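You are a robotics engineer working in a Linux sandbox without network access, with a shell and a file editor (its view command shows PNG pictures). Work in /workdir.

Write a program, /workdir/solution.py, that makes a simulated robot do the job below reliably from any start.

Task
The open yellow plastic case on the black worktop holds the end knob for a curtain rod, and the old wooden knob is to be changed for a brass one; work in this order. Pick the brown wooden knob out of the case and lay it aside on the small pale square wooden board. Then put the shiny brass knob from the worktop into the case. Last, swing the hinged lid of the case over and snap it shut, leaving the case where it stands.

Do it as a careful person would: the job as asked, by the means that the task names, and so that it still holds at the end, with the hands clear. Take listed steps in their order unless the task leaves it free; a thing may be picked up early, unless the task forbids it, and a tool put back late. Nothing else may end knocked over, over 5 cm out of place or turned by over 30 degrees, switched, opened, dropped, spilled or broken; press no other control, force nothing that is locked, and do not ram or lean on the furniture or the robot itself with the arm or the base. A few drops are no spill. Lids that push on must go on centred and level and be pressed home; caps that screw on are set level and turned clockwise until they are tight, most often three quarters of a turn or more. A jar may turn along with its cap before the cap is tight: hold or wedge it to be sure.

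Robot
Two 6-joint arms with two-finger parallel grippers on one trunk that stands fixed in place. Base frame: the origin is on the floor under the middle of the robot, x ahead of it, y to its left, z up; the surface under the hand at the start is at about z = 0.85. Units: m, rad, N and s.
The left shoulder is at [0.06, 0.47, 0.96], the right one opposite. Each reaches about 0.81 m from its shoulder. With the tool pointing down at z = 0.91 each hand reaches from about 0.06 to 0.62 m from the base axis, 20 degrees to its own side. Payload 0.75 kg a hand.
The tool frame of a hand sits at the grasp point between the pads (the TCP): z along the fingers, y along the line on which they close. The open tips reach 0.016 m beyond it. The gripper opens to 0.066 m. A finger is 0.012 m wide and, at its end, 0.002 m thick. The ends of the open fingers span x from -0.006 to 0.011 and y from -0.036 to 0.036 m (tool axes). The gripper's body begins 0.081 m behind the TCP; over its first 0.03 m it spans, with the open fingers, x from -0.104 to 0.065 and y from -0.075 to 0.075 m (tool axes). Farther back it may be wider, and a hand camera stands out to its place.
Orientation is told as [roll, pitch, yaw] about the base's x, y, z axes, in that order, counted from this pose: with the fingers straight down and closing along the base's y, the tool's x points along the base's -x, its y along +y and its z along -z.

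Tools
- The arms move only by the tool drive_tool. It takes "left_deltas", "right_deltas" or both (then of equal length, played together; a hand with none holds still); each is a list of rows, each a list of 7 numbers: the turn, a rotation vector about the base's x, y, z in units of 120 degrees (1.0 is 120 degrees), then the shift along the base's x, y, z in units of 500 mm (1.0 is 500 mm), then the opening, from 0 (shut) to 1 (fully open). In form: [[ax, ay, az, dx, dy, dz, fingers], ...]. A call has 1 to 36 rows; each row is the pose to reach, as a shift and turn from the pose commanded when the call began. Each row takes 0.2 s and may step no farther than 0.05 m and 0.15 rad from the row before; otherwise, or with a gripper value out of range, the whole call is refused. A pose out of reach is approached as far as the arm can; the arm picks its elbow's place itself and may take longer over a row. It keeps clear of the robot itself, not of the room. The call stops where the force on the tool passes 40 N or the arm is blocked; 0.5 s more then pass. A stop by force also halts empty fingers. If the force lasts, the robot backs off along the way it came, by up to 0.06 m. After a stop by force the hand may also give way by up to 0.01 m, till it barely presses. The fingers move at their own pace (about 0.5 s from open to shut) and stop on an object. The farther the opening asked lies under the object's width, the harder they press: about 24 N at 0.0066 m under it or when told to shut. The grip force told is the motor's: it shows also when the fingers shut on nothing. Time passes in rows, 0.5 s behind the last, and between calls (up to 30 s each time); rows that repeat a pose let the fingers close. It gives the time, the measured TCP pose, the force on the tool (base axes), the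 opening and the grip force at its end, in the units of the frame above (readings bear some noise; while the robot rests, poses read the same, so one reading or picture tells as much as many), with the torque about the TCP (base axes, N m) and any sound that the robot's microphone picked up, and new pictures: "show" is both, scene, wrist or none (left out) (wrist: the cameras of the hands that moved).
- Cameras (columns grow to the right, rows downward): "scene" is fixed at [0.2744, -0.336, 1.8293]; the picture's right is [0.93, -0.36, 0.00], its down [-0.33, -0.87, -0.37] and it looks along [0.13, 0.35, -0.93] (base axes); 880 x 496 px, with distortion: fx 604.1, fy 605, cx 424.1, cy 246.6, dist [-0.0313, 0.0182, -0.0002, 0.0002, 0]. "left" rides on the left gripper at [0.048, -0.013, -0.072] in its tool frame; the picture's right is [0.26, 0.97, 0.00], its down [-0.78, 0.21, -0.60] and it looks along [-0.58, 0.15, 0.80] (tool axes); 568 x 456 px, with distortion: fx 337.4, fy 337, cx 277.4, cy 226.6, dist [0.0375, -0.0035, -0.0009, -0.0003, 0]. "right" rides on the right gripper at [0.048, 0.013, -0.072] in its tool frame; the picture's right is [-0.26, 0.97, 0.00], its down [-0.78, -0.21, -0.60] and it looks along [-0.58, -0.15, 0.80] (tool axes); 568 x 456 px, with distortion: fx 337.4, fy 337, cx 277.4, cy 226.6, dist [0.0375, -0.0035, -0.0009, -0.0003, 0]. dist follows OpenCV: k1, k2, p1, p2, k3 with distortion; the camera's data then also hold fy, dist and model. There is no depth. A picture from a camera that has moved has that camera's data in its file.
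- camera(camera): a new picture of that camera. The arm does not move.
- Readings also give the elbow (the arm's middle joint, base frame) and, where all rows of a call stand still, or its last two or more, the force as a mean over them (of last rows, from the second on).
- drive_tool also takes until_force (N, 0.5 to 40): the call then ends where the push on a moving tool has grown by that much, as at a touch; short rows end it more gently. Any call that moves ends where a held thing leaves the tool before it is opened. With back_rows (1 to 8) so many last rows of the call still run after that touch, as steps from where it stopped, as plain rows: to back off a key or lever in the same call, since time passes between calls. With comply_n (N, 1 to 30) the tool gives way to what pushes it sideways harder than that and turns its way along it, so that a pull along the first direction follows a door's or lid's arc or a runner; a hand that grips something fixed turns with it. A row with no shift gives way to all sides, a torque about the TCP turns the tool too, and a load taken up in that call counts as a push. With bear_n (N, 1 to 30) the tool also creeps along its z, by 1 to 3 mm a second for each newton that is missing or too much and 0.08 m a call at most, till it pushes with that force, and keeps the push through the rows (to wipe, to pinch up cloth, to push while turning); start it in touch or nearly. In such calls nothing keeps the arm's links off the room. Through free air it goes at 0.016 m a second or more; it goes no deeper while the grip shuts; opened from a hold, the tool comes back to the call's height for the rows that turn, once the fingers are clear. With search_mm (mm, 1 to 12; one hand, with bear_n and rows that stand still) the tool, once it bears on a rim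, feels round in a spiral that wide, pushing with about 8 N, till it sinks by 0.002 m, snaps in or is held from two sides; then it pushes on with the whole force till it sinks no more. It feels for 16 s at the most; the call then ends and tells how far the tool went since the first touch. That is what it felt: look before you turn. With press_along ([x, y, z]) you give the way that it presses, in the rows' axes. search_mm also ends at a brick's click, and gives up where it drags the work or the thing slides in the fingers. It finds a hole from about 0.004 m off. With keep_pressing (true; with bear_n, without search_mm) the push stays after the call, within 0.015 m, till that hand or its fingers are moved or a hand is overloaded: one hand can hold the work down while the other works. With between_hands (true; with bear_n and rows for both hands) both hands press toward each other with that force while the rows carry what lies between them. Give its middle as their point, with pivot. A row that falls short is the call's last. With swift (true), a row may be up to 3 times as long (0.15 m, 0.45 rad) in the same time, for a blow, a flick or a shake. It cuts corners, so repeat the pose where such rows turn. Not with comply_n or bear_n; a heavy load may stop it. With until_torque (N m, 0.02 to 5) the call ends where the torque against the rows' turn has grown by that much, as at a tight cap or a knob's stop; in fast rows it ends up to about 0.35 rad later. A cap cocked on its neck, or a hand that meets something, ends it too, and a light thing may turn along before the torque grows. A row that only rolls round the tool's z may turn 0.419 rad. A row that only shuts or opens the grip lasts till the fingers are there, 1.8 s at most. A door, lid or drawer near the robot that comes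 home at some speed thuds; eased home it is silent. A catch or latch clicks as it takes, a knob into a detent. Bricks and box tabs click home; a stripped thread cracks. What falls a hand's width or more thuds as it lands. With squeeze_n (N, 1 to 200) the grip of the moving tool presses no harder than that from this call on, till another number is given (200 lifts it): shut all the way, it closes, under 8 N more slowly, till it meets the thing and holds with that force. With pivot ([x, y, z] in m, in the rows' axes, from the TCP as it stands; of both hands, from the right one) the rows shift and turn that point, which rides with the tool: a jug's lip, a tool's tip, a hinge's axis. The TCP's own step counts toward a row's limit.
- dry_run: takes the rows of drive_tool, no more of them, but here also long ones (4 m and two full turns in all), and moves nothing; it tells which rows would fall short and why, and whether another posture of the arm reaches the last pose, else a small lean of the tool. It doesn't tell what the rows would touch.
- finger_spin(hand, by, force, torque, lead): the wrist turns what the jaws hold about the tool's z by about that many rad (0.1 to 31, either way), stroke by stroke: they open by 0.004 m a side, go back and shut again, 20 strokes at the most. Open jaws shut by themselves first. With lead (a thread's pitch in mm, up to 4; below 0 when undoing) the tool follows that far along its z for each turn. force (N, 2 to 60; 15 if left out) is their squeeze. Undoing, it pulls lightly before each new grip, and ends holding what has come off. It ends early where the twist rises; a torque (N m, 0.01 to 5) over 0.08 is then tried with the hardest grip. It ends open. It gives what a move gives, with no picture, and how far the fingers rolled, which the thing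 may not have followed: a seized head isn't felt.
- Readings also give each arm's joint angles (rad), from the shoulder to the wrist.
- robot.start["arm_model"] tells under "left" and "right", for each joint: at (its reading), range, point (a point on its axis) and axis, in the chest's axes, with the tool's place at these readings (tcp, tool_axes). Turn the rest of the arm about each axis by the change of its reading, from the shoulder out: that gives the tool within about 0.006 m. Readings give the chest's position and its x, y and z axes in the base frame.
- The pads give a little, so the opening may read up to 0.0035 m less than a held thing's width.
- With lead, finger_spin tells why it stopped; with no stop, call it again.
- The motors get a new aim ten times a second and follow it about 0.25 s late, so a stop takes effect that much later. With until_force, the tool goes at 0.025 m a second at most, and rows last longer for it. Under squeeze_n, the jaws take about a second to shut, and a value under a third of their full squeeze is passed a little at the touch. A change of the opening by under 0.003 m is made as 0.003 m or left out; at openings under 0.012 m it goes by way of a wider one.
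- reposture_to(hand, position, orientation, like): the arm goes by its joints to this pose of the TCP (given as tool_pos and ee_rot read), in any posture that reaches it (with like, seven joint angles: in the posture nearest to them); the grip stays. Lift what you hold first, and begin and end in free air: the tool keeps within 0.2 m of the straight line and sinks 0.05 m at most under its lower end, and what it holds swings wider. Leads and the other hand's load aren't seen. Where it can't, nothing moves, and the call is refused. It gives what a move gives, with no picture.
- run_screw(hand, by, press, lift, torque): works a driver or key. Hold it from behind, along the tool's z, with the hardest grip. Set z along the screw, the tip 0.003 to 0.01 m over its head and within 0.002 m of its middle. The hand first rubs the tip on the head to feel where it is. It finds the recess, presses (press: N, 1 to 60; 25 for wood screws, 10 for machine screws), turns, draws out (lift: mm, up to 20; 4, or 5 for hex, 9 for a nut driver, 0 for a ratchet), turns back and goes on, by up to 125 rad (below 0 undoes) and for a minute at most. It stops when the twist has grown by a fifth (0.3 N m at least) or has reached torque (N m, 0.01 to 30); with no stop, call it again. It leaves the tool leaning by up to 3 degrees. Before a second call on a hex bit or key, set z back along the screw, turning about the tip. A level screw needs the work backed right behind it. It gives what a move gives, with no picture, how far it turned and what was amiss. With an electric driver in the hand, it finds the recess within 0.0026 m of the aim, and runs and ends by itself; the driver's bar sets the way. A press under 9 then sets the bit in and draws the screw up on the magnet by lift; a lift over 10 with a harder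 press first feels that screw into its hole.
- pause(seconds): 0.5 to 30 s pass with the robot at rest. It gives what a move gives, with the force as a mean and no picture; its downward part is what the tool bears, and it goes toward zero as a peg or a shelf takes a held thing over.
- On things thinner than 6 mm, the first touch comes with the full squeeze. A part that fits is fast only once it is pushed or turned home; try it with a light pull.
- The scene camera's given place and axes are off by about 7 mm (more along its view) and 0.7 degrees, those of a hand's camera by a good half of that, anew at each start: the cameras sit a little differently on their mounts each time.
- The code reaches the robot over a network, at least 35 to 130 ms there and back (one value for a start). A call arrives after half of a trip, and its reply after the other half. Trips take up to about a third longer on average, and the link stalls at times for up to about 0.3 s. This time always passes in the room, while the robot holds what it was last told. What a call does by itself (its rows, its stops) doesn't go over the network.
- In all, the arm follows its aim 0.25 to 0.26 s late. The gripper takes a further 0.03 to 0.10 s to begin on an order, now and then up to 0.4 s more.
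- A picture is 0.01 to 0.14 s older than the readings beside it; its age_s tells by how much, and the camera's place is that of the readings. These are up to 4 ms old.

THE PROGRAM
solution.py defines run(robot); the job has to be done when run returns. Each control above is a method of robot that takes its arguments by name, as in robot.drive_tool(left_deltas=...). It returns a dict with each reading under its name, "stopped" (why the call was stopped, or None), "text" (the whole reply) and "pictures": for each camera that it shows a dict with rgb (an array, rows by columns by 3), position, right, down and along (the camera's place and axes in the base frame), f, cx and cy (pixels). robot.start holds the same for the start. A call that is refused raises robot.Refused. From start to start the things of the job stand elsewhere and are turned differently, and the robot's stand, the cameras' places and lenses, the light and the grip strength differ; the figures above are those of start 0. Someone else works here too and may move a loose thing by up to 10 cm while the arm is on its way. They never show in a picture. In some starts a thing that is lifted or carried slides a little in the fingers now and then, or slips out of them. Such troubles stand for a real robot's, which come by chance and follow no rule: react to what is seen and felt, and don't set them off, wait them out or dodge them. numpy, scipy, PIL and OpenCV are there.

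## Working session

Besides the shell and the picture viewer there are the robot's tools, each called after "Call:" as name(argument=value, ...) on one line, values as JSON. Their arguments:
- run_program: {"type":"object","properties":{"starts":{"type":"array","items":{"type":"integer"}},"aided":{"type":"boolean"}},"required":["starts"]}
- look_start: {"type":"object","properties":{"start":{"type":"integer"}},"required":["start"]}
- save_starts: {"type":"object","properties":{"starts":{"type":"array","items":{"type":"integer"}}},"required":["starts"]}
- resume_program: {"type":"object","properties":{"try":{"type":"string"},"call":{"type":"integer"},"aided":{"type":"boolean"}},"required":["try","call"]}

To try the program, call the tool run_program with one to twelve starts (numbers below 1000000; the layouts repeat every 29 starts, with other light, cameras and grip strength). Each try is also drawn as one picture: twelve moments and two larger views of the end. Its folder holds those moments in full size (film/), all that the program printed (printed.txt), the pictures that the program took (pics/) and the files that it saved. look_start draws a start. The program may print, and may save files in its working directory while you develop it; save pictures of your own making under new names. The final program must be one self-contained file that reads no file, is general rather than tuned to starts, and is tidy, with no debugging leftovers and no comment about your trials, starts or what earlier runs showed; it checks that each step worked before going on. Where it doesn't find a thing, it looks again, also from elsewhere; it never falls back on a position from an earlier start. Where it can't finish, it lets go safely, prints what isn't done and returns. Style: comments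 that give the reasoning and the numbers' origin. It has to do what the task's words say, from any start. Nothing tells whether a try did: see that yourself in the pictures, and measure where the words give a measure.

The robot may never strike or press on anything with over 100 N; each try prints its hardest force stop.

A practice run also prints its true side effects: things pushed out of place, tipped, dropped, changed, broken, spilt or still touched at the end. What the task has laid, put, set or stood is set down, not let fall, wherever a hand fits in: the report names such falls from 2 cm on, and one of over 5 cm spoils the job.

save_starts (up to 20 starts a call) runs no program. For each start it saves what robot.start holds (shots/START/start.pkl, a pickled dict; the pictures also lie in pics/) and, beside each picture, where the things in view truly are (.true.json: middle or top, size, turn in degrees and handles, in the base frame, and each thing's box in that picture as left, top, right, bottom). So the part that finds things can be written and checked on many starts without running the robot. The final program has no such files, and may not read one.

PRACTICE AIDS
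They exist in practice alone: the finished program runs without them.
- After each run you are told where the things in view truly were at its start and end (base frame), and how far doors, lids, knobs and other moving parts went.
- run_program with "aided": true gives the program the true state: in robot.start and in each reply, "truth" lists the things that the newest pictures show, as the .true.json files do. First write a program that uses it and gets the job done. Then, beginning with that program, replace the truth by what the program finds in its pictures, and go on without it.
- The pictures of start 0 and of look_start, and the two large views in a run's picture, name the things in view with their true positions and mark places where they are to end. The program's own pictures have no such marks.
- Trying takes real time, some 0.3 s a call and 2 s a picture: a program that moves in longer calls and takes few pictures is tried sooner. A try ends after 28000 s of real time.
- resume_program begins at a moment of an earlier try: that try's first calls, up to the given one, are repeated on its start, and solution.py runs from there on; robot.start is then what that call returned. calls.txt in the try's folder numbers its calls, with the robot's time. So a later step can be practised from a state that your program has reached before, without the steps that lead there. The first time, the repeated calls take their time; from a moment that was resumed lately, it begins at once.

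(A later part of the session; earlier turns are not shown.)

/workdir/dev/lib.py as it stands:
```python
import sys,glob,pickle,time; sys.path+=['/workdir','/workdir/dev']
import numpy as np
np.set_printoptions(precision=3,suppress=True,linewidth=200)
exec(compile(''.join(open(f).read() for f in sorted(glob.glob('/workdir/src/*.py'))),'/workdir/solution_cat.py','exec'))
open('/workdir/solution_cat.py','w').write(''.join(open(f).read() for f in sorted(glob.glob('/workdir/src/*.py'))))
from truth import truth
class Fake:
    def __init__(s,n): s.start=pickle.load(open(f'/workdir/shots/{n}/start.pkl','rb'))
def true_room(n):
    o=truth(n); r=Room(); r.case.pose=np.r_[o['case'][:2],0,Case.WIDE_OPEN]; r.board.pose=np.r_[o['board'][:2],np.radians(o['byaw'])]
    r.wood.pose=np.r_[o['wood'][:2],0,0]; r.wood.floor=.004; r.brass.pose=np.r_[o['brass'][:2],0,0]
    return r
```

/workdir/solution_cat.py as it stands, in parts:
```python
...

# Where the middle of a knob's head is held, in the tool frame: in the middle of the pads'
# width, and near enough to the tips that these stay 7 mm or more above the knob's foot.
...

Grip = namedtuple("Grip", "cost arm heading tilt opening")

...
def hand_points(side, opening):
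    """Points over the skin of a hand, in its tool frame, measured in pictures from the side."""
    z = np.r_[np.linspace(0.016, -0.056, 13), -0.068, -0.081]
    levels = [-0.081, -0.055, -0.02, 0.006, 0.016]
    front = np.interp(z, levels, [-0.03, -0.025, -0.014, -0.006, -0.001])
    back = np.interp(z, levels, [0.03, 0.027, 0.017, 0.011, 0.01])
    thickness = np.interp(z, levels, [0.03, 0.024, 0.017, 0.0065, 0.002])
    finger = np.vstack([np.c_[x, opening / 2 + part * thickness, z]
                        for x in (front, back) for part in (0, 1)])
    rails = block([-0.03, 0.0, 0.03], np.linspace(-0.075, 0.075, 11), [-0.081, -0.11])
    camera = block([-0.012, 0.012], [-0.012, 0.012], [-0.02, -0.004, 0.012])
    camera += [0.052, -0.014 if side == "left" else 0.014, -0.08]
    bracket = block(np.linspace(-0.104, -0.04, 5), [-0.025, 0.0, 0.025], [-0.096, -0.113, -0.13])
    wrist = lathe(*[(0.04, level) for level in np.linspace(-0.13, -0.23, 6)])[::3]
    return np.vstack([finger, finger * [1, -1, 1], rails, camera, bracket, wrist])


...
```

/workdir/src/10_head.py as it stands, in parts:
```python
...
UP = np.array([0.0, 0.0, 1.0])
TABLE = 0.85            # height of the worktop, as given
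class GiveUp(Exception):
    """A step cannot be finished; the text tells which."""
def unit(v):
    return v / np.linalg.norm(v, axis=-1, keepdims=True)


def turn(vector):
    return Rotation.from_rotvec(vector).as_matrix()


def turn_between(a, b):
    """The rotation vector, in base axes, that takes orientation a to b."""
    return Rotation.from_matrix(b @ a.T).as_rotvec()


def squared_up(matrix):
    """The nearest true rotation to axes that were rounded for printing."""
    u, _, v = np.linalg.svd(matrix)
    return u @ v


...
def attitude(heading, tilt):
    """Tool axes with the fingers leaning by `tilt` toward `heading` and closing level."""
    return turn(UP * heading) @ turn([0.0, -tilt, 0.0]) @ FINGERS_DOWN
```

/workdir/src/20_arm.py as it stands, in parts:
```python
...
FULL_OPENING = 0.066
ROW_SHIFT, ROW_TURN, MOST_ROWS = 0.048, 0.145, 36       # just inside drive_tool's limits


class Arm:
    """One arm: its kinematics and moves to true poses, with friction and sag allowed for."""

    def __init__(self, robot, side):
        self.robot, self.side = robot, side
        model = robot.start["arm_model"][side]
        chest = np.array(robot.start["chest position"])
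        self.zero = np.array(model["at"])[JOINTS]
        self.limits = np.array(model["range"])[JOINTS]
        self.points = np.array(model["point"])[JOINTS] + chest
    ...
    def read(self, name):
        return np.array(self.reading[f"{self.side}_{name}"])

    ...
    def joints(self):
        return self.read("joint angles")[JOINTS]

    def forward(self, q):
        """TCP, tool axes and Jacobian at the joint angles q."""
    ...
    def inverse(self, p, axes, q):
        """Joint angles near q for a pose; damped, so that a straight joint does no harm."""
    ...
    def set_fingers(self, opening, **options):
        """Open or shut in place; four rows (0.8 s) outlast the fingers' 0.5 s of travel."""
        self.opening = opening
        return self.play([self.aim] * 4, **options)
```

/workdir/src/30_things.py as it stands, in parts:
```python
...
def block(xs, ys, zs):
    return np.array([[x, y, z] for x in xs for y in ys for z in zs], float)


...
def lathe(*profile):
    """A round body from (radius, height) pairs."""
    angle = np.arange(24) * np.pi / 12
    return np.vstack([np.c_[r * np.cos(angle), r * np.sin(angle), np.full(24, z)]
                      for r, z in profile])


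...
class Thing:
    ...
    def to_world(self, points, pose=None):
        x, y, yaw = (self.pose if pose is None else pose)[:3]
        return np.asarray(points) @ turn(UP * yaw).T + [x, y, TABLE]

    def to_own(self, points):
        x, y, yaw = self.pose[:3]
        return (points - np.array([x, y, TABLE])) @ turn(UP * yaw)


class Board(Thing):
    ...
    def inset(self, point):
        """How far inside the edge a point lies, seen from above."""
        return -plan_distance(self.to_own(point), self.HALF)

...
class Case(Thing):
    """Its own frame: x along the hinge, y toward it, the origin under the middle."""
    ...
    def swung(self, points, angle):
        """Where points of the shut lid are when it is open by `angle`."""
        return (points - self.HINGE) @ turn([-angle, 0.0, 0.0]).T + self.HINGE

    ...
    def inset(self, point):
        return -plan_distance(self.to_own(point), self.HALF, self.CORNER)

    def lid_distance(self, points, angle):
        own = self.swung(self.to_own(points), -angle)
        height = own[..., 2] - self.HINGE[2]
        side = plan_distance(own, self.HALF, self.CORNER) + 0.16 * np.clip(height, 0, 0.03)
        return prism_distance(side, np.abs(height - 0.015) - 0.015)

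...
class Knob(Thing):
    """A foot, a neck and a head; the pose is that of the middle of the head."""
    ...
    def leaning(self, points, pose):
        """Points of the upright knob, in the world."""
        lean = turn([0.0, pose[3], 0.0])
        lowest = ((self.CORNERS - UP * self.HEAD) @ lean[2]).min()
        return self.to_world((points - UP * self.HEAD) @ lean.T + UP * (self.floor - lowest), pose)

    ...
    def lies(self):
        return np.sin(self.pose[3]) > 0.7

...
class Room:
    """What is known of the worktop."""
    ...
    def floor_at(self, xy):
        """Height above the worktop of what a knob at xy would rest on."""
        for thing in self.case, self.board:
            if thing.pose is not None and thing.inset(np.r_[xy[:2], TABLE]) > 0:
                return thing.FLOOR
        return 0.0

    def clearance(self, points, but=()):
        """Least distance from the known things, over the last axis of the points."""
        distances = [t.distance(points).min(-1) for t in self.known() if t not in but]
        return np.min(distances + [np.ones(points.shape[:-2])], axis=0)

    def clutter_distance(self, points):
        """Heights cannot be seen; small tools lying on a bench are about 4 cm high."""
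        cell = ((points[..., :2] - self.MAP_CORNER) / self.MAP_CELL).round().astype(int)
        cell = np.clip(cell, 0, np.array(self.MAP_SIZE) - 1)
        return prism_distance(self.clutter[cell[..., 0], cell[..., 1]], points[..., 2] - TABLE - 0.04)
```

```bash
cd /workdir; python3 - <<'E'
import re
s=open('src/20_arm.py').read()
s=s.replace('''ROW_SHIFT, ROW_TURN, MOST_ROWS = 0.048, 0.145, 36       # just inside drive_tool's limits
''','''ROW_SHIFT, ROW_TURN, MOST_ROWS = 0.048, 0.145, 36       # just inside drive_tool's limits
# The left hand's camera in the tool frame: its place, and its right, down and along.
CAMERA_PLACE = np.array([0.0484, -0.0128, -0.0719])
CAMERA_AXES = squared_up(np.array([[0.256, 0.9667, 0.0], [-0.7758, 0.2054, -0.5966],
                                   [-0.5767, 0.1527, 0.8025]]).T)


def camera_mount(side):
    """Place and axes of a hand's camera as designed; the right is the left's mirror image."""
    mirror = np.diag([1.0, 1.0 if side == "left" else -1.0, 1.0])
    return mirror @ CAMERA_PLACE, mirror @ CAMERA_AXES * [mirror[1, 1], 1, 1]
''')
open('src/20_arm.py','w').write(s)
E
cat > src/50_plan.py <<'E'
# ------------------------------------------------------------------------------ planning
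# Every choice is the cheapest of many tries. Costs are scaled so that 1 is a small
# drawback, 5 a tight squeeze and inf what cannot be done.

# Where the middle of a knob's head is held, in the tool frame: in the middle of the pads'
# width, and near enough to the tips that these stay 7 mm or more above the knob's foot.
HOLD = np.array([0.0035, 0.0, 0.004])
FINGERTIP = np.array([0.004, 0.0, 0.016])
STAND_OFF = 0.11                    # a grasp is approached along the fingers from this far
OPENINGS = (0.066, 0.054, 0.044)
HEADINGS = np.radians(np.arange(-100, 101, 10))         # counted from straight out
# At more than 60 degrees the camera, on the underside of the hand, meets the worktop.
TILTS = np.radians([0, 10, 20, 26, 32, 36, 40, 44, 48, 52, 56, 60])

Grip = namedtuple("Grip", "cost arm heading tilt opening")


@lru_cache(maxsize=None)
def hand_points(side, opening):
    """Points over the skin of a hand, in its tool frame, measured in pictures from the side."""
    z = np.r_[np.linspace(0.016, -0.056, 13), -0.068, -0.081]
    levels = [-0.081, -0.055, -0.02, 0.006, 0.016]
    front = np.interp(z, levels, [-0.03, -0.025, -0.014, -0.006, -0.001])
    back = np.interp(z, levels, [0.03, 0.027, 0.017, 0.011, 0.01])
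    thickness = np.interp(z, levels, [0.03, 0.024, 0.017, 0.0065, 0.002])
    finger = np.vstack([np.c_[x, opening / 2 + part * thickness, z]
                        for x in (front, back) for part in (0, 1)])
    rails = block([-0.03, 0.0, 0.03], np.linspace(-0.075, 0.075, 11), [-0.081, -0.11])
    place, axes = camera_mount(side)
    camera = block([-0.01, 0.0, 0.01], [-0.01, 0.0, 0.01], [-0.02, -0.01, 0.0]) @ axes.T + place
    bracket = block(np.linspace(-0.104, -0.04, 5), [-0.025, 0.0, 0.025], [-0.096, -0.113, -0.13])
    wrist = lathe(*[(0.04, level) for level in np.linspace(-0.13, -0.23, 6)])[::3]
    return np.vstack([finger, finger * [1, -1, 1], rails, camera, bracket, wrist])


def carried(points, tcps, axes):
    """Points of the tool frame in the world, for each of a row of poses."""
    return tcps[:, None] + points @ np.swapaxes(axes, -1, -2)


def shortfall(value, wanted):
    """0 where there is enough of something, 1 where there is none."""
    return np.maximum(1 - value / wanted, 0) ** 2


def strain(arm, room, tcps, axes):
    """How awkward a row of poses is for the arm."""
    fingers = axes[..., 2]
    wrist = tcps - arm.hand_length * fingers
    reach = np.linalg.norm(wrist - arm.shoulder, axis=1, keepdims=True)
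    spare = arm.upper_arm + arm.forearm - reach.max()
    if spare < 0.004 or reach.min() < 0.2:
        return np.inf
    out = (wrist - arm.shoulder) / reach
    along = (arm.upper_arm ** 2 - arm.forearm ** 2 + reach ** 2) / (2 * reach)
    lift = unit(UP - out * out[:, 2:]) * np.sqrt(arm.upper_arm ** 2 - along ** 2)
    forearm = wrist - (arm.shoulder + out * along + lift)
    bend = np.arccos((unit(forearm) * fingers).sum(1))
    # The forearm is 4 cm in radius. With a straight wrist, two of its joints line up and
    # swing wildly; the wrist's own stop is at 2.2 rad.
    middle = wrist[:, None] - np.linspace(0, 0.6, 7)[:, None] * forearm[:, None]
    if bend.min() < 0.25 or bend.max() > 2.19 or room.clearance(middle).min() < 0.055:
        return np.inf
    return 2 * shortfall(spare, 0.05) + 4 * shortfall(bend.min(), 0.8)


def attitudes(arm, point, tilts=TILTS):
    """All (cost, heading, tilt) worth trying; upright fingers and a calm wrist are best."""
    outward = np.arctan2(*(point - arm.shoulder)[1::-1])
    return [(0.8 * tilt ** 2 + 0.15 * aside ** 2, outward + aside, tilt)
            for aside in HEADINGS for tilt in tilts]


def grip_cost(room, knob, head, grip):
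    """Cost of taking the knob, or of letting it go, with its head at `head`."""
    axes = attitude(grip.heading, grip.tilt)
    backs = np.array([0.0, 0.012, 0.025, 0.04, 0.06, 0.085, STAND_OFF])[:, None] * axes[:, 2]
    tcps = head - axes @ HOLD - backs
    cost = strain(grip.arm, room, tcps, axes)
    if cost == np.inf:
        return cost
    hand = carried(hand_points(grip.arm.side, grip.opening), tcps, axes)
    # To a hand that works on the board, the board is a floor and not an obstacle.
    floor = room.floor_at(head)
    but = [knob, room.board] if floor == Board.FLOOR else [knob]
    free = room.clearance(hand, but).min()
    # The knob leaves along the fingers, too; it may already stand close to a wall.
    load = knob.leaning(Knob.CORNERS[::3], knob.pose) - knob.head() + head - backs[:, None]
    load_free = room.clearance(load, but)
    if free < 0.002 or load_free.min() < min(load_free[0], 0.004) - 0.001:
        return np.inf
    return (cost + 6 * shortfall(free, 0.025) + 2 * shortfall(load_free[2:].min(), 0.015)
            + 2 * shortfall(room.clutter_distance(hand).min() + 0.01, 0.04)
            + 30 * (FULL_OPENING - grip.opening))


def grips(arm, room, knob, head, tilts=TILTS):
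    """The grips that can be made at `head`, each with its best opening, cheapest first."""
    found = []
    for bias, heading, tilt in attitudes(arm, head, tilts):
        tries = [Grip(0, arm, heading, tilt, opening) for opening in OPENINGS]
        found.append(min((grip._replace(cost=bias + grip_cost(room, knob, head, grip))
                          for grip in tries), key=cost_of))
    return sorted((grip for grip in found if grip.cost < np.inf), key=cost_of)


def cost_of(option):
    return option[0]


def route(arm, room, goal, load=None):
    """Waypoints to a pose: straight, over or round the front of the case; None if no way.

    With a knob in the hand a low way is better, for the knob may slip.
    """
    start = arm.pose()
    points = hand_points(arm.side, round(arm.opening, 3) if load is None else 0.03)
    if load is not None:
        points = np.vstack([points, (Knob.CORNERS[::5] - UP * Knob.HEAD) @ start[1] + HOLD])
    detours = [None]
    if room.case.pose is not None:
        detours += list(room.case.to_world(block([-0.17, -0.21, -0.26], [0.0, 0.08, 0.16], [0.0])))
    swing, options = turn_between(start[1], goal[1]), []
    for height in TABLE + np.array([0.06, 0.09, 0.11, 0.14, 0.18, 0.22, 0.26]):
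        # The hand rises and sinks along its fingers.
        ends = [(p + axes[:, 2] * max(height - p[2], 0) / axes[2, 2], axes) for p, axes in (start, goal)]
        for detour in detours:
            middle = [] if detour is None else [
                (np.r_[detour[:2], max(height, (start[0][2] + goal[0][2]) / 2)],
                 turn(swing / 2) @ start[1])]
            way = [start, ends[0], *middle, ends[1], goal]
            options.append((way_cost(arm, room, way, points, load), way))
    cost, way = min(options, key=cost_of)
    if cost == np.inf:
        return None
    return [b for a, b in zip(way[1:], way[2:] + [None]) for b in [a]
            ] if False else [b for a, b in zip(way, way[1:]) if b is goal or not np.allclose(a[0], b[0]) and not np.allclose(b[0], goal[0])]


def way_cost(arm, room, way, points, load):
    tcps, axes = [], []
    for (p, facing), (q, to) in zip(way, way[1:]):
        swing = turn_between(facing, to)
        steps = int(max(np.linalg.norm(q - p) / 0.015, np.linalg.norm(swing) / 0.1)) + 1
        parts = np.arange(1, steps + 1)[:, None] / steps
        tcps.append(p + parts * (q - p))
        axes.append(turn(parts * swing) @ facing)
    tcps, axes = np.vstack(tcps), np.vstack(axes)
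    cost = strain(arm, room, tcps, axes)
    if cost == np.inf:
        return cost
    hand = carried(points, tcps, axes)
    free = np.minimum(room.clearance(hand, [load]), hand[..., 2].min(1) - TABLE)
    # The ends are given; the way between them is to be no tighter than they are.
    if free.min() < min(free[0], free[-1], 0.012) - 0.002:
        return np.inf
    # The arm strays from a long move by up to 15 mm, so twice that is kept clear.
    return (cost + shortfall(free, 0.035).sum() + 0.03 * len(tcps)
            + 0.3 * shortfall(room.clutter_distance(hand).min(1), 0.04).sum()
            + (0 if load is None else 10 * (tcps[:, 2].max() - TABLE)))


E
python3 - <<'E'
s=open('/workdir/src/50_plan.py').read()
a=s.index('    return [b for a, b in zip(way[1:]'); b=s.index('def way_cost')
s=s[:a]+'''    apart = [pose for pose in way if min(np.linalg.norm(pose[0] - end[0]) for end in (start, goal)) > 0.003]
    return apart + [goal]


'''+s[b:]
open('/workdir/src/50_plan.py','w').write(s)
E
cat > src/60_job.py <<'E'
# ------------------------------------------------------------------------------- the job

class Stopped(Exception):
    """The robot ended a move early: it met something, or what it held slipped out."""


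class Job:
    def __init__(self, robot):
        self.arms = [Arm(robot, "left"), Arm(robot, "right")]
        self.room = Room()
        self.eyes = Eyes(robot, self.room, self.arms)
        self.done = []

    # --- moving about

    def move(self, arm, pose, **options):
        if not arm.move(pose, **options):
            raise Stopped(arm.reading["stopped"])

    def back_off(self, arm, distance, **options):
        p, axes = arm.pose()
        self.move(arm, (p - distance * axes[:, 2], axes), **options)

    def travel(self, arm, pose, load=None):
        """Go to a pose by a free way, the other hand out of it; False if there is none."""
        way = route(arm, self.room, pose, load)
        if way is None:
            return False
        for other in self.arms:
            if other is not arm:
                self.park(other)
        for waypoint in way:
            self.move(arm, waypoint, step=0.03 if load is None else 0.02)
        return True

    def park(self, arm):
        """Draw a hand up in front of its shoulder, where it hides least from the fixed camera."""
        pose = np.r_[arm.shoulder[:2] + [0.19, 0.0], TABLE + 0.28], attitude(0.0, 0.15)
        if np.linalg.norm(arm.pose()[0] - pose[0]) > 0.04:
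            for waypoint in route(arm, self.room, pose) or [pose]:
                self.move(arm, waypoint)

    # --- looking

    def find(self, thing, near=None):
        """Look for a thing: from where a hand is, with the fixed camera, then from all over."""
        if near is not None and self.eyes.look(near, thing):
            return
        for arm in self.arms:
            self.park(arm)
        if self.eyes.look(None, thing):
            return
        for spot in self.hiding_places(thing):
            if self.look_at(spot, thing):
                return
        raise GiveUp(f"the {thing.name} is nowhere to be seen")

    def hiding_places(self, thing):
        """Where it was, behind the lid, in the case, and the rest of the worktop in reach."""
        spots = [] if thing.pose is None else [thing.to_world([0.0, 0.0, 0.0])]
        if self.room.case.pose is not None:
            spots += list(self.room.case.to_world([[-0.06, 0.13, 0.0], [0.0, 0.0, 0.0], [0.06, 0.13, 0.0]]))
        spots += list(block([0.35, 0.55], [0.3, 0.1, -0.1, -0.3], [TABLE]))
        return [spot + UP * 0.02 for spot in spots]

    def look_at(self, spot, thing):
        """Point a hand at a spot from 0.26 m, above the open lid's height, and look."""
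        options = []
        for arm in self.arms:
            for bias, heading, tilt in attitudes(arm, spot, TILTS[:7]):
                axes = attitude(heading, tilt)
                tcp = (spot - 0.26 * axes[:, 2])[None]
                eye = tcp[0] + axes @ CAMERA_PLACE
                sight = spot + np.linspace(0.05, 1, 30)[:, None] * (eye - spot)
                free = self.room.clearance(carried(hand_points(arm.side, FULL_OPENING), tcp, axes))
                hidden = shortfall(self.room.clearance(sight, [thing]), 0.04)
                options.append((bias + strain(arm, self.room, tcp, axes) + 10 * hidden
                                + 20 * shortfall(free[0], 0.04), arm, (tcp[0], axes)))
        for cost, arm, pose in sorted(options, key=cost_of)[:10]:
            if cost < np.inf and self.travel(arm, pose):
                return self.eyes.look(arm, thing)
        return False

    # --- moving a knob

    def plan_transfer(self, knob, goal):
        """The cheapest grasp from which the same hand, at the same tilt, can set the knob down.

        Returns the grasp and where it leads: to the goal, or, where no one hand has both the
        reach and the room, to a free spot in front of the case for the other hand to go on from.
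        """
        options = []
        for arm in self.arms:
            takes = {}
            for grip in grips(arm, self.room, knob, knob.head()):
                if knob.lies():
                    # A lying knob squirts out unless the pads meet it across or along its axis.
                    skew = grip.heading - knob.pose[2]
                    grip = grip._replace(cost=grip.cost + 4 * np.sin(2 * skew) ** 2 + np.sin(skew) ** 2)
                takes[grip.tilt] = min(takes.get(grip.tilt, grip), grip, key=cost_of)
            for target, extra in (goal, 0.0), (None, 4.0):
                for cost, _, grip in self.ways_to_put(arm, knob, target, list(takes)):
                    options.append((takes[grip.tilt].cost + cost + extra, takes[grip.tilt], target))
        if not options:
            raise GiveUp(f"no hand has the reach and the room to move the {knob.name}")
        return min(options, key=cost_of)[1:]

    def ways_to_put(self, arm, knob, target, tilts):
        """(cost, spot, grip) for setting a knob on the target; None stands for the worktop."""
        if target is None:
            spots = [spot for spot in block([-0.175, -0.2], [0.03, -0.02, 0.08], [0.0])
                     if self.is_free(self.room.case.to_world(spot), knob)][:1]
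            costs = [0.0]
        else:
            # The middle, or for want of reach up to 35 mm nearer to the robot.
            toward = unit(target.to_own(target.to_world([0.0, 0.0, 0.0]) - [1.0, 0.0, 0.0]))
            spots, costs = [toward * offset for offset in (0.0, 0.02, 0.035)], [0.0, 0.5, 1.2]
            spots = spots if target is self.room.case else spots[:1]
        return [(cost + grip.cost, spot, grip) for spot, cost in zip(spots, costs)
                for grip in grips(arm, self.room, knob, self.head_over(knob, target, spot), tilts)]

    def is_free(self, spot, knob):
        """Whether a spot of the worktop has a hand's room round it and is a step forward."""
        return (self.room.clearance(spot[None], [knob]) > 0.05 and self.room.clutter_distance(spot) > 0.04
                and np.linalg.norm(knob.head()[:2] - spot[:2]) > 0.04)

    def head_over(self, knob, target, spot):
        """Where the knob's head is once it rests on a spot, given in the target's own frame."""
        place = (target or self.room.case).to_world(spot)
        return np.r_[place[:2], knob.head()[2] - knob.floor + self.room.floor_at(place)]

    def pick(self, knob, grip):
        """Close in on the knob, looking at every stage, and grip it; False if that must be redone."""
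        arm, axes = grip.arm, attitude(grip.heading, grip.tilt)
        allowed = grip_cost(self.room, knob, knob.head(), grip) + 1.0
        was_lying, yaw = knob.lies(), knob.pose[2]

        def over(back):
            return knob.head() - axes @ HOLD - back * axes[:, 2], axes

        arm.opening = FULL_OPENING
        if not self.travel(arm, over(STAND_OFF)):
            raise GiveUp(f"there is no free way to the {knob.name}")
        arm.opening = grip.opening
        stages = [0.055, 0.02]
        for _ in range(10):
            seen = self.eyes.look(arm, knob)
            p, facing = arm.pose()
            miss = facing.T @ (knob.head() - p) - HOLD
            log('pick', knob.name, seen, miss * 1000, knob.pose, arm.shift, np.degrees(turn_between(np.eye(3), arm.twist)))
            aside = np.linalg.norm(miss[:2])
            if (not seen or knob.lies() != was_lying or was_lying and abs(np.sin(knob.pose[2] - yaw)) > 0.35
                    or grip_cost(self.room, knob, knob.head(), grip) > allowed):
                break
            # The pads are 12 mm wide and the head's rim is 5 mm high; the closing fingers
            # centre the knob between them.
            if np.all(np.abs(miss) < [0.0025, 0.004, 0.003]):
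                arm.set_fingers(0.0)
                log('width', arm.read("width"))
                if 0.01 < arm.read("width") < 0.035:
                    return True
                arm.set_fingers(grip.opening)
                break
            if aside > 0.008 + 0.15 * miss[2]:
                # Too far off line to go on: line up first, with the fingertips above the knob.
                if miss[2] < 0.04:
                    self.back_off(arm, 0.05 - miss[2])
                stages, back = [0.055, 0.02], max(miss[2], 0.055)
            else:
                back = next((stage for stage in stages if stage < miss[2] - 0.015), 0.0)
            self.move(arm, over(back), step=0.015 if back > 0.03 else 0.008)
        if miss[2] < STAND_OFF - 0.02:
            self.back_off(arm, min(STAND_OFF - miss[2], STAND_OFF))
        return False

    def put(self, knob, grip, target):
        """Carry the held knob to the target and set it down there."""
        arm = grip.arm
        self.back_off(arm, 0.03, step=0.01)
        for _ in range(4):
            ways = self.ways_to_put(arm, knob, target, [grip.tilt])
            # Turning the hand far round would take the wrist through its straight pose.
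            heading = np.arctan2(arm.pose()[1][0, 1] * -1, arm.pose()[1][1, 1])
            ways.sort(key=lambda way: way[0] + 0.3 * abs(way[2].heading - heading))
            for _, spot, place in ways[:12]:
                axes = attitude(place.heading, place.tilt)
                head = self.head_over(knob, target, spot)
                if self.travel(arm, (head - axes @ HOLD - 0.075 * axes[:, 2], axes), knob):
                    break
            else:
                raise GiveUp(f"there is no free way to carry the {knob.name}")
            log('put', place[2:], spot, place.cost)
            # Someone may have moved the target in the meantime.
            if not (self.eyes.look(arm, target or self.room.case, held=True) or target is None
                    or self.eyes.look(None, target)):
                raise GiveUp(f"the {target.name} is no longer to be seen")
            planned, head = head, self.head_over(knob, target, spot)
            if np.linalg.norm(head - planned) < 0.025 and grip_cost(self.room, knob, head, place) < np.inf:
                break
        else:
            raise GiveUp(f"the {knob.name} found no place to be set down")
        self.move(arm, (head - axes @ HOLD - 0.025 * axes[:, 2], axes), step=0.012)
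        self.eyes.look(arm, target or self.room.case, held=True)
        head = self.head_over(knob, target, spot)
        self.touch_down(arm, head - axes @ HOLD, axes)
        knob.pose[:2], knob.floor = head[:2], self.room.floor_at(head)
        arm.set_fingers(place.opening)
        self.back_off(arm, STAND_OFF, step=0.015)

    def touch_down(self, arm, tcp, axes):
        """Lower the hand until the knob stands.

        The force readings are mostly joint friction, but the soft arm stops at the lightest
        touch, so the touch shows as the hand falling short of its aim by more than the 1 to
        2 mm of a free move.
        """
        self.move(arm, (tcp + UP * 0.008, axes), step=0.008, free=False)
        for depth in 0.003, 0.007, 0.011, 0.015:
            self.move(arm, (tcp - UP * depth, axes), step=0.004, free=False)
            short = arm.pose()[0][2] - (tcp[2] - depth)
            log('down', depth, short)
            if short > 0.003:
                return

    def rests_in(self, knob, goal):
        """Whether the whole knob is within the goal's edge."""
        return goal.inset(knob.head()) > Knob.RADIUS

    def bring(self, knob, goal):
        """Set a knob down in the case or on the board, and see that it stays there."""
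        near, set_down = None, False
        for _ in range(12):
            self.find(knob, near)
            if set_down and self.rests_in(knob, goal):
                return
            grip, target = self.plan_transfer(knob, goal)
            log('plan', knob.name, knob.pose, grip.arm.side, grip.cost, np.degrees(grip[2:4]), grip.opening, target and target.name)
            near, set_down = grip.arm, False
            try:
                if self.pick(knob, grip):
                    self.put(knob, grip, target)
                    set_down = True
            except Stopped as why:
                print(f"Stopped while moving the {knob.name}: {why}")
                self.let_go(grip.arm)
        raise GiveUp(f"the {knob.name} could not be brought to the {goal.name}")

    def let_go(self, arm):
        """Open the hand, a held knob lowered first, and draw it up along the fingers."""
        p, axes = arm.pose()
        if arm.opening == 0 and arm.read("width") > 0.008:
            floor = TABLE + self.room.floor_at(p)
            try:
                self.touch_down(arm, np.r_[p[:2], floor + Knob.HEAD + 0.004], axes)
            except Stopped:
                pass
            arm.set_fingers(OPENINGS[-1])
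        p, axes = arm.pose()
        rise = max(TABLE + 0.13 - p[2], 0.0)
        arm.move((p - min(rise / -axes[2, 2], 0.12) * axes[:, 2], axes), step=0.015)
        arm.set_fingers(FULL_OPENING)

    # --- the lid

    def on_lid(self, point, angle):
        """World position of a point given on the shut lid, with the lid open by `angle`."""
        return self.room.case.to_world(self.room.case.swung(np.array(point), angle))

    def swing_lid(self):
        """Push the lid over with the shut fingertips, following its arc for 55 degrees."""
        case = self.room.case
        angles = np.linspace(case.pose[3], max(case.pose[3] - np.radians(55), 0.1), 8)

        def arc(axes):
            # Three quarters of the way out from the hinge, and toward the near end for reach;
            # the way in starts 25 mm off the lid.
            tips = [self.on_lid([-0.04, -0.037, case.TOP + 0.025], angles[0])]
            tips += [self.on_lid([-0.04, -0.037, case.TOP + 0.001], angle) for angle in angles]
            return np.array([tips[0] - 0.05 * axes[:, 2]] + tips) - axes @ FINGERTIP

        options = []
        for arm in self.arms:
            points = hand_points(arm.side, 0.0)
            for bias, heading, tilt in attitudes(arm, case.to_world([0.0, 0.0, 0.0])):
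                axes = attitude(heading, tilt)
                hand = carried(points[points[:, 2] < -0.03], arc(axes), axes)
                free = min(case.lid_distance(part, angle).min()
                           for part, angle in zip(hand, np.r_[angles[:1], angles[:1], angles]))
                if free > 0.004:
                    options.append((bias + strain(arm, self.room, arc(axes), axes)
                                    + 6 * shortfall(free, 0.025), arm, axes))
        for cost, arm, axes in sorted(options, key=cost_of)[:12]:
            arm.opening = 0.0
            if cost < np.inf and self.travel(arm, (arc(axes)[0], axes)):
                break
        else:
            raise GiveUp("no hand can get behind the lid")
        log('swing', arm.side, cost, axes[:, 2])
        self.eyes.look(arm, case)
        tcps = arc(axes)
        self.move(arm, (tcps[1], axes), step=0.015)
        arm.move(*[(tcp, axes) for tcp in tcps[2:]], step=0.01, free=False)
        case.pose[3] = angles[-1]
        return arm

    def press_lid(self):
        """Press the lid home over its catch; True if the catch was heard to take."""
        case = self.room.case
        # Behind the catch, where the lid is flat and the case's bottom is still underneath.
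        point = [0.0, -0.045, case.TOP]
        options = []
        for arm in self.arms:
            tip = self.on_lid(point, case.pose[3])
            for bias, heading, tilt in attitudes(arm, tip):
                axes = attitude(heading, tilt)
                tcps = tip - axes @ FINGERTIP + UP * np.array([[0.05], [0.0], [-0.06]])
                options.append((2 * bias + strain(arm, Room(), tcps, axes), arm, axes))
        for cost, arm, axes in sorted(options, key=cost_of)[:12]:
            arm.opening = 0.0
            if cost < np.inf and self.travel(arm, (tip - axes @ FINGERTIP + UP * 0.05, axes)):
                break
        else:
            raise GiveUp("no hand can reach the lid to press it")
        log('press', arm.side, cost, axes[:, 2])
        self.eyes.look(arm, case)
        self.move(arm, (self.on_lid(point, case.pose[3]) - axes @ FINGERTIP + UP * 0.015, axes), step=0.015)
        tcp = self.on_lid(point, 0.0) - axes @ FINGERTIP
        clicked = False
        # The arm yields 1 mm to about 0.35 N, so 0.09 m past the lid is the catch's 25 N and more.
        for depth in np.arange(0.005, 0.1, 0.01):
            went_on = arm.move((tcp - UP * depth, axes), step=0.005, free=False)
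            clicked = "click" in str(arm.reading.get("heard", ""))
            log('pressing', depth, (arm.pose()[0] - tcp) * 1000, arm.read("force"), arm.reading.get("heard"))
            if clicked or not went_on:
                break
        self.move(arm, (tcp + UP * 0.06, axes), step=0.015)
        return arm, clicked

    def shut_lid(self):
        case, near, clicked = self.room.case, None, False
        for _ in range(6):
            self.find(case, near)
            log('lid', case.pose[:3], np.degrees(case.pose[3]))
            # Unlatched, the lid rests on its catch 2.6 degrees open.
            if case.pose[3] < np.radians(5 if clicked else 0.8):
                return
            if case.pose[3] > np.radians(15):
                self.back_off(self.swing_lid(), 0.04)
                near = None
            else:
                near, clicked = self.press_lid()
        raise GiveUp("the lid did not snap shut")

    def run(self):
        room = self.room
        self.find(room.case)
        self.find(room.board)
        self.bring(room.wood, room.board)
        self.bring(room.brass, room.case)
        self.shut_lid()
        for arm in self.arms:
            self.park(arm)


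def run(robot):
    job = Job(robot)
    try:
        job.run()
    except (GiveUp, Stopped) as why:
        print("Not done:", why)
E
cat > dev/wrap.py <<'E'


import pickle as _pk, time as _tm
_run = run
_LOG = []
class _Rec:
    def __init__(s, r): s._r = r; s.start = r.start; s.Refused = r.Refused; s.t = 0; _LOG.append(('start', None, r.start))
    def __getattr__(s, n):
        f = getattr(s._r, n)
        def g(**k):
            o = f(**k); _LOG.append((n, k, o)); s.t = o.get('time', s.t)
            if o.get('stopped') or o.get('heard'): log('  !!', o.get('stopped'), o.get('heard'))
            return o
        return g
def log(*a):
    np.set_printoptions(suppress=True, linewidth=200, precision=3)
    a = [round(float(x), 4) if isinstance(x, (float, np.floating)) or (isinstance(x, np.ndarray) and x.ndim == 0) else x for x in a]
    _TXT.append(' '.join(str(x) for x in ['%d %.0fs' % (len(_LOG) - 1, _R[0].t), *a]))
_TXT = []; _R = []
def run(robot):
    _R.append(_Rec(robot)); t = _tm.process_time()
    try: _run(_R[0])
    finally:
        log('cpu', _tm.process_time() - t)
        open('log.txt', 'w').write('\n'.join(_TXT) + '\n')
        _pk.dump(_LOG, open('log.pkl', 'wb'))
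E
cat > dev/eyes_truth.py <<'E'
class Eyes:
    def __init__(s, robot, room, arms): s.robot, s.room = robot, room; s.first = True
    def look(s, arm, thing, held=False):
        o = s.robot.camera(camera='scene' if arm is None else arm.side); r = s.room; seen = []
        for t in o['truth']:
            c = np.array(t['centre'])
            if t['name'] == 'lunch box':
                r.case.pose = np.r_[c[:2], np.radians(t['yaw']), Case.WIDE_OPEN if r.case.pose is None else r.case.pose[3]]; seen.append(r.case)
            if t['name'] == 'ash test square': r.board.pose = np.r_[c[:2], np.radians(t['yaw'])]; seen.append(r.board)
        for t in o['truth']:
            if t['name'] == 'lunch box lid' and r.case.pose is not None: r.case.pose[3] = np.radians(t['now'])
        ks = [t for t in o['truth'] if t['name'] == 'cabinet knob']
        for t in ks:
            c = np.array(t['centre'])
            if r.wood.pose is None and r.case.inset(c) > 0: k = r.wood
            elif r.brass.pose is None and r.wood.pose is not None and np.linalg.norm(c[:2] - r.wood.pose[:2]) > .11: k = r.brass
            elif r.wood.pose is None: k = r.brass
            else: k = min([k for k in (r.wood, r.brass) if k.pose is not None], key=lambda k: np.linalg.norm(k.pose[:2] - c[:2]) - (.08 if k is thing and len(ks) == 1 else 0))
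            if held: continue
            k.pose = np.r_[c[:2], np.radians(t['yaw']), 0 if t['tilt'] < 30 else Knob.RESTS[1]]; k.floor = r.floor_at(c); seen.append(k)
            if t['tilt'] > 3: log('tilted', t)
        return thing in seen


E
cat > mk.sh <<'E'
#!/bin/bash
# mk.sh truth|dev|final
cd /workdir
case $1 in
truth) cat src/10_head.py src/20_arm.py src/30_things.py dev/eyes_truth.py src/50_plan.py src/60_job.py dev/wrap.py > solution.py;;
dev) cat src/*.py dev/wrap.py > solution.py;;
final) cat src/*.py | grep -v '^ *log(' > solution.py;;
esac
python3 -c "import ast;ast.parse(open('solution.py').read())"
E
chmod +x mk.sh; ./mk.sh truth
cat > /tmp/t2.py <<'E'
import sys; sys.path.append('/workdir/dev')
from lib import *
rb=Fake(0); a=Arm(rb,'left'); print(a.points,a.hand_length)
for x,z,t in((.19,.28,.15),(.16,.28,.15),(.19,.28,0),(.19,.26,.3)):
    p=np.r_[a.shoulder[:2]+[x,0],TABLE+z]; ax=attitude(0,t); print(strain(a,Room(),p[None],ax),a.inverse(p,ax,a.joints()))
for n in range(0,29,4):
  rb=Fake(n)
  for s in('left','right'):
    a=Arm(rb,s); p,ax=a.pose(); print(n,s,a.shoulder,strain(a,Room(),p[None],ax),a.joints()[4],end=' | ')
  print()
E
python3 /tmp/t2.py
```

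```text
[[0.06  0.47  0.912]
 [0.06  0.47  0.96 ]
 [0.148 0.315 1.208]
 [0.236 0.157 1.294]
 [0.28  0.079 1.337]
 [0.28  0.08  1.232]] 0.1998125121207378
0.0 [-0.    -0.621  1.89  -0.     1.724 -0.001]
0.0 [-0.001 -0.715  1.938  0.     1.77  -0.001]
0.0 [-0.    -0.525  1.824 -0.     1.844 -0.001]
0.0 [-0.    -0.74   2.043  0.     1.54  -0.001]
0 left [0.06 0.47 0.96] 0.7802981684745051 2.026 | 0 right [ 0.06 -0.47  0.96] 0.0 1.868 | 
4 left [0.06 0.47 0.96] 0.0 1.887 | 4 right [ 0.06 -0.47  0.96] 0.1120069357474545 1.95 | 
8 left [0.06 0.47 0.96] 0.0 1.892 | 8 right [ 0.06 -0.47  0.96] 0.8606749595258258 2.035 | 
12 left [0.06 0.47 0.96] 1.6526378378320405 2.138 | 12 right [ 0.06 -0.47  0.96] 0.0 1.862 | 
16 left [0.06 0.47 0.96] 0.270034989675261 1.972 | 16 right [ 0.06 -0.47  0.96] 0.09439906095993494 1.946 | 
20 left [0.06 0.47 0.96] 0.07549056149294944 1.941 | 20 right [ 0.06 -0.47  0.96] 0.0 1.855 | 
24 left [0.06 0.47 0.96] 0.36759297891993054 1.984 | 24 right [ 0.06 -0.47  0.96] 0.0 1.855 | 
28 left [0.06 0.47 0.96] 0.0 1.888 | 28 right [ 0.06 -0.47  0.96] 9.047172064004947e-05 1.916 | 
```

Call:
run_program(starts=[1,17], aided=true)

```text
start 1: the program ran to its end; ended at 120 s after 78 calls; force stops 0; side effects: none; picture: runs/008_start1/film.png
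truly, at the start (base frame, m): cabinet knob middle [0.5, 0.0, 0.868], turned -90.0 degrees; ash test square middle [0.436, -0.235, 0.856], turned 93.0 degrees; cabinet knob middle [0.442, 0.235, 0.864], turned -36.0 degrees; lunch box middle [0.5, 0.0, 0.871], turned 0.0 degrees; lunch box lid middle [0.5, 0.112, 0.96], turned to 105.0 degrees (shut 0.0, open 105.0); timber moisture meter switch middle [0.546, 0.245, 0.885], turned to -0.0 degrees (shut 0.0, open 50.0); timber moisture meter middle [0.576, 0.245, 0.863], turned 0.0 degrees; rail with started screws first screw middle [0.505, -0.38, 0.905], slid to 0.0 (shut 0.0, open 0.022); driver pack release button middle [0.529, 0.348, 0.887], slid to -0.0 (shut 0.0, open 0.004)
truly, at the end (base frame, m): cabinet knob middle [0.442, -0.237, 0.876], turned -138.0 degrees; ash test square middle [0.436, -0.235, 0.856], turned 93.0 degrees; lunch box middle [0.498, 0.0, 0.872], turned 0.0 degrees; lunch box lid middle [0.498, -0.003, 0.917], turned to -0.0 degrees (shut 0.0, open 105.0); rail with started screws third screw middle [0.505, -0.5, 0.905], slid to 0.0 (shut 0.0, open 0.022); rail with started screws second screw middle [0.505, -0.44, 0.905], slid to 0.0 (shut 0.0, open 0.022); rail with started screws first screw middle [0.505, -0.38, 0.905], slid to 0.0 (shut 0.0, open 0.022); rail with started screws middle [0.505, -0.44, 0.87], turned -90.0 degrees; dusty laminate panel middle [0.35, -0.72, 0.859], turned -90.0 degrees; cordless tool battery pack middle [0.539, 0.404, 0.887], turned -90.0 degrees; driver pack release button middle [0.529, 0.348, 0.887], slid to -0.0 (shut 0.0, open 0.004); laser distance meter measure button middle [0.555, 0.54, 0.881], slid to -0.0 (shut 0.0, open 0.005);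 laser distance meter middle [0.57, 0.54, 0.863], turned 0.0 degrees
truly, parts that move: lunch box lid turns from 0 (shut) to 105 (open) degrees: 105 at the start, -0 to 105 on the way, -0 at the end; timber moisture meter switch turns from 0 (shut) to 50 (open) degrees: -0 at the start, -0 to -0 on the way, -0 at the end; rail with started screws first screw slides from 0 (shut) to 22 (open) mm: 0 at the start, 0 to 0 on the way, 0 at the end; driver pack release button slides from 0 (shut) to 4 (open) mm: -0 at the start, -0 to -0 on the way, -0 at the end; laser distance meter measure button slides from 0 (shut) to 5 (open) mm: -0 at the start, -0 to -0 on the way, -0 at the end; rail with started screws third screw slides from 0 (shut) to 22 (open) mm: 0 at the start, 0 to 0 on the way, 0 at the end; rail with started screws second screw slides from 0 (shut) to 22 (open) mm: 0 at the start, 0 to 0 on the way, 0 at the end; worktop second top drawer slides from 0 (shut) to 367 (open) mm: 0 at the start, 0 to 0 on the way, 0 at the end

start 17: the program ran to its end; ended at 283 s after 183 calls; force stops 0; side effects: cabinet knob was let fall 2 cm into its place; picture: runs/008_start17/film.png
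truly, at the start (base frame, m): cabinet knob middle [0.5, -0.05, 0.868], turned -90.0 degrees; ash test square middle [0.317, -0.33, 0.856], turned 122.0 degrees; cabinet knob middle [0.421, 0.068, 0.864], turned -29.0 degrees; lunch box middle [0.5, -0.05, 0.871], turned 0.0 degrees; lunch box lid middle [0.5, 0.062, 0.96], turned to 105.0 degrees (shut 0.0, open 105.0); laser distance meter measure button middle [0.555, 0.49, 0.881], slid to -0.0 (shut 0.0, open 0.005); cordless tool battery pack middle [0.539, 0.354, 0.887], turned -90.0 degrees; laser distance meter middle [0.57, 0.49, 0.863], turned 0.0 degrees; rail with started screws middle [0.505, -0.49, 0.87], turned -90.0 degrees
truly, at the end (base frame, m): cabinet knob middle [0.317, -0.332, 0.876], turned -83.0 degrees; ash test square middle [0.317, -0.33, 0.856], turned 122.0 degrees; lunch box middle [0.5, -0.05, 0.872], turned 0.0 degrees; lunch box lid middle [0.5, 0.062, 0.96], turned to 105.0 degrees (shut 0.0, open 105.0); timber moisture meter switch middle [0.546, 0.195, 0.885], turned to -0.0 degrees (shut 0.0, open 50.0); timber moisture meter middle [0.576, 0.195, 0.863], turned 0.0 degrees; driver pack release button middle [0.529, 0.298, 0.887], slid to -0.0 (shut 0.0, open 0.004); worktop first top drawer middle [0.44, 0.291, 0.713], slid to 0.0 (shut 0.0, open 0.367); cordless tool battery pack middle [0.539, 0.354, 0.887], turned -90.0 degrees; laser distance meter measure button middle [0.555, 0.49, 0.881], slid to -0.0 (shut 0.0, open 0.005); laser distance meter middle [0.57, 0.49, 0.863], turned 0.0 degrees; worktop second top drawer middle [0.44, -0.207, 0.713], slid to 0.0 (shut 0.0, open 0.367)
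truly, parts that move: lunch box lid turns from 0 (shut) to 105 (open) degrees: 105 at the start, 105 to 105 on the way, 105 at the end; laser distance meter measure button slides from 0 (shut) to 5 (open) mm: -0 at the start, -0 to -0 on the way, -0 at the end; driver pack release button slides from 0 (shut) to 4 (open) mm: -0 at the start, -0 to -0 on the way, -0 at the end; worktop second top drawer slides from 0 (shut) to 367 (open) mm: 0 at the start, 0 to 0 on the way, 0 at the end; timber moisture meter switch turns from 0 (shut) to 50 (open) degrees: -0 at the start, -0 to -0 on the way, -0 at the end; cordless screwdriver trigger slides from 0 (shut) to 7 (open) mm: -0 at the start, -0 to -0 on the way, -0 at the end; cordless screwdriver direction switch turns from 0 (shut) to 50 (open) degrees: -0 at the start, -0 to -0 on the way, -0 at the end; worktop second middle drawer slides from 0 (shut) to 367 (open) mm: 0 at the start, 0 to 0 on the way, 0 at the end
Not done: the brass knob could not be brought to the yellow case
```

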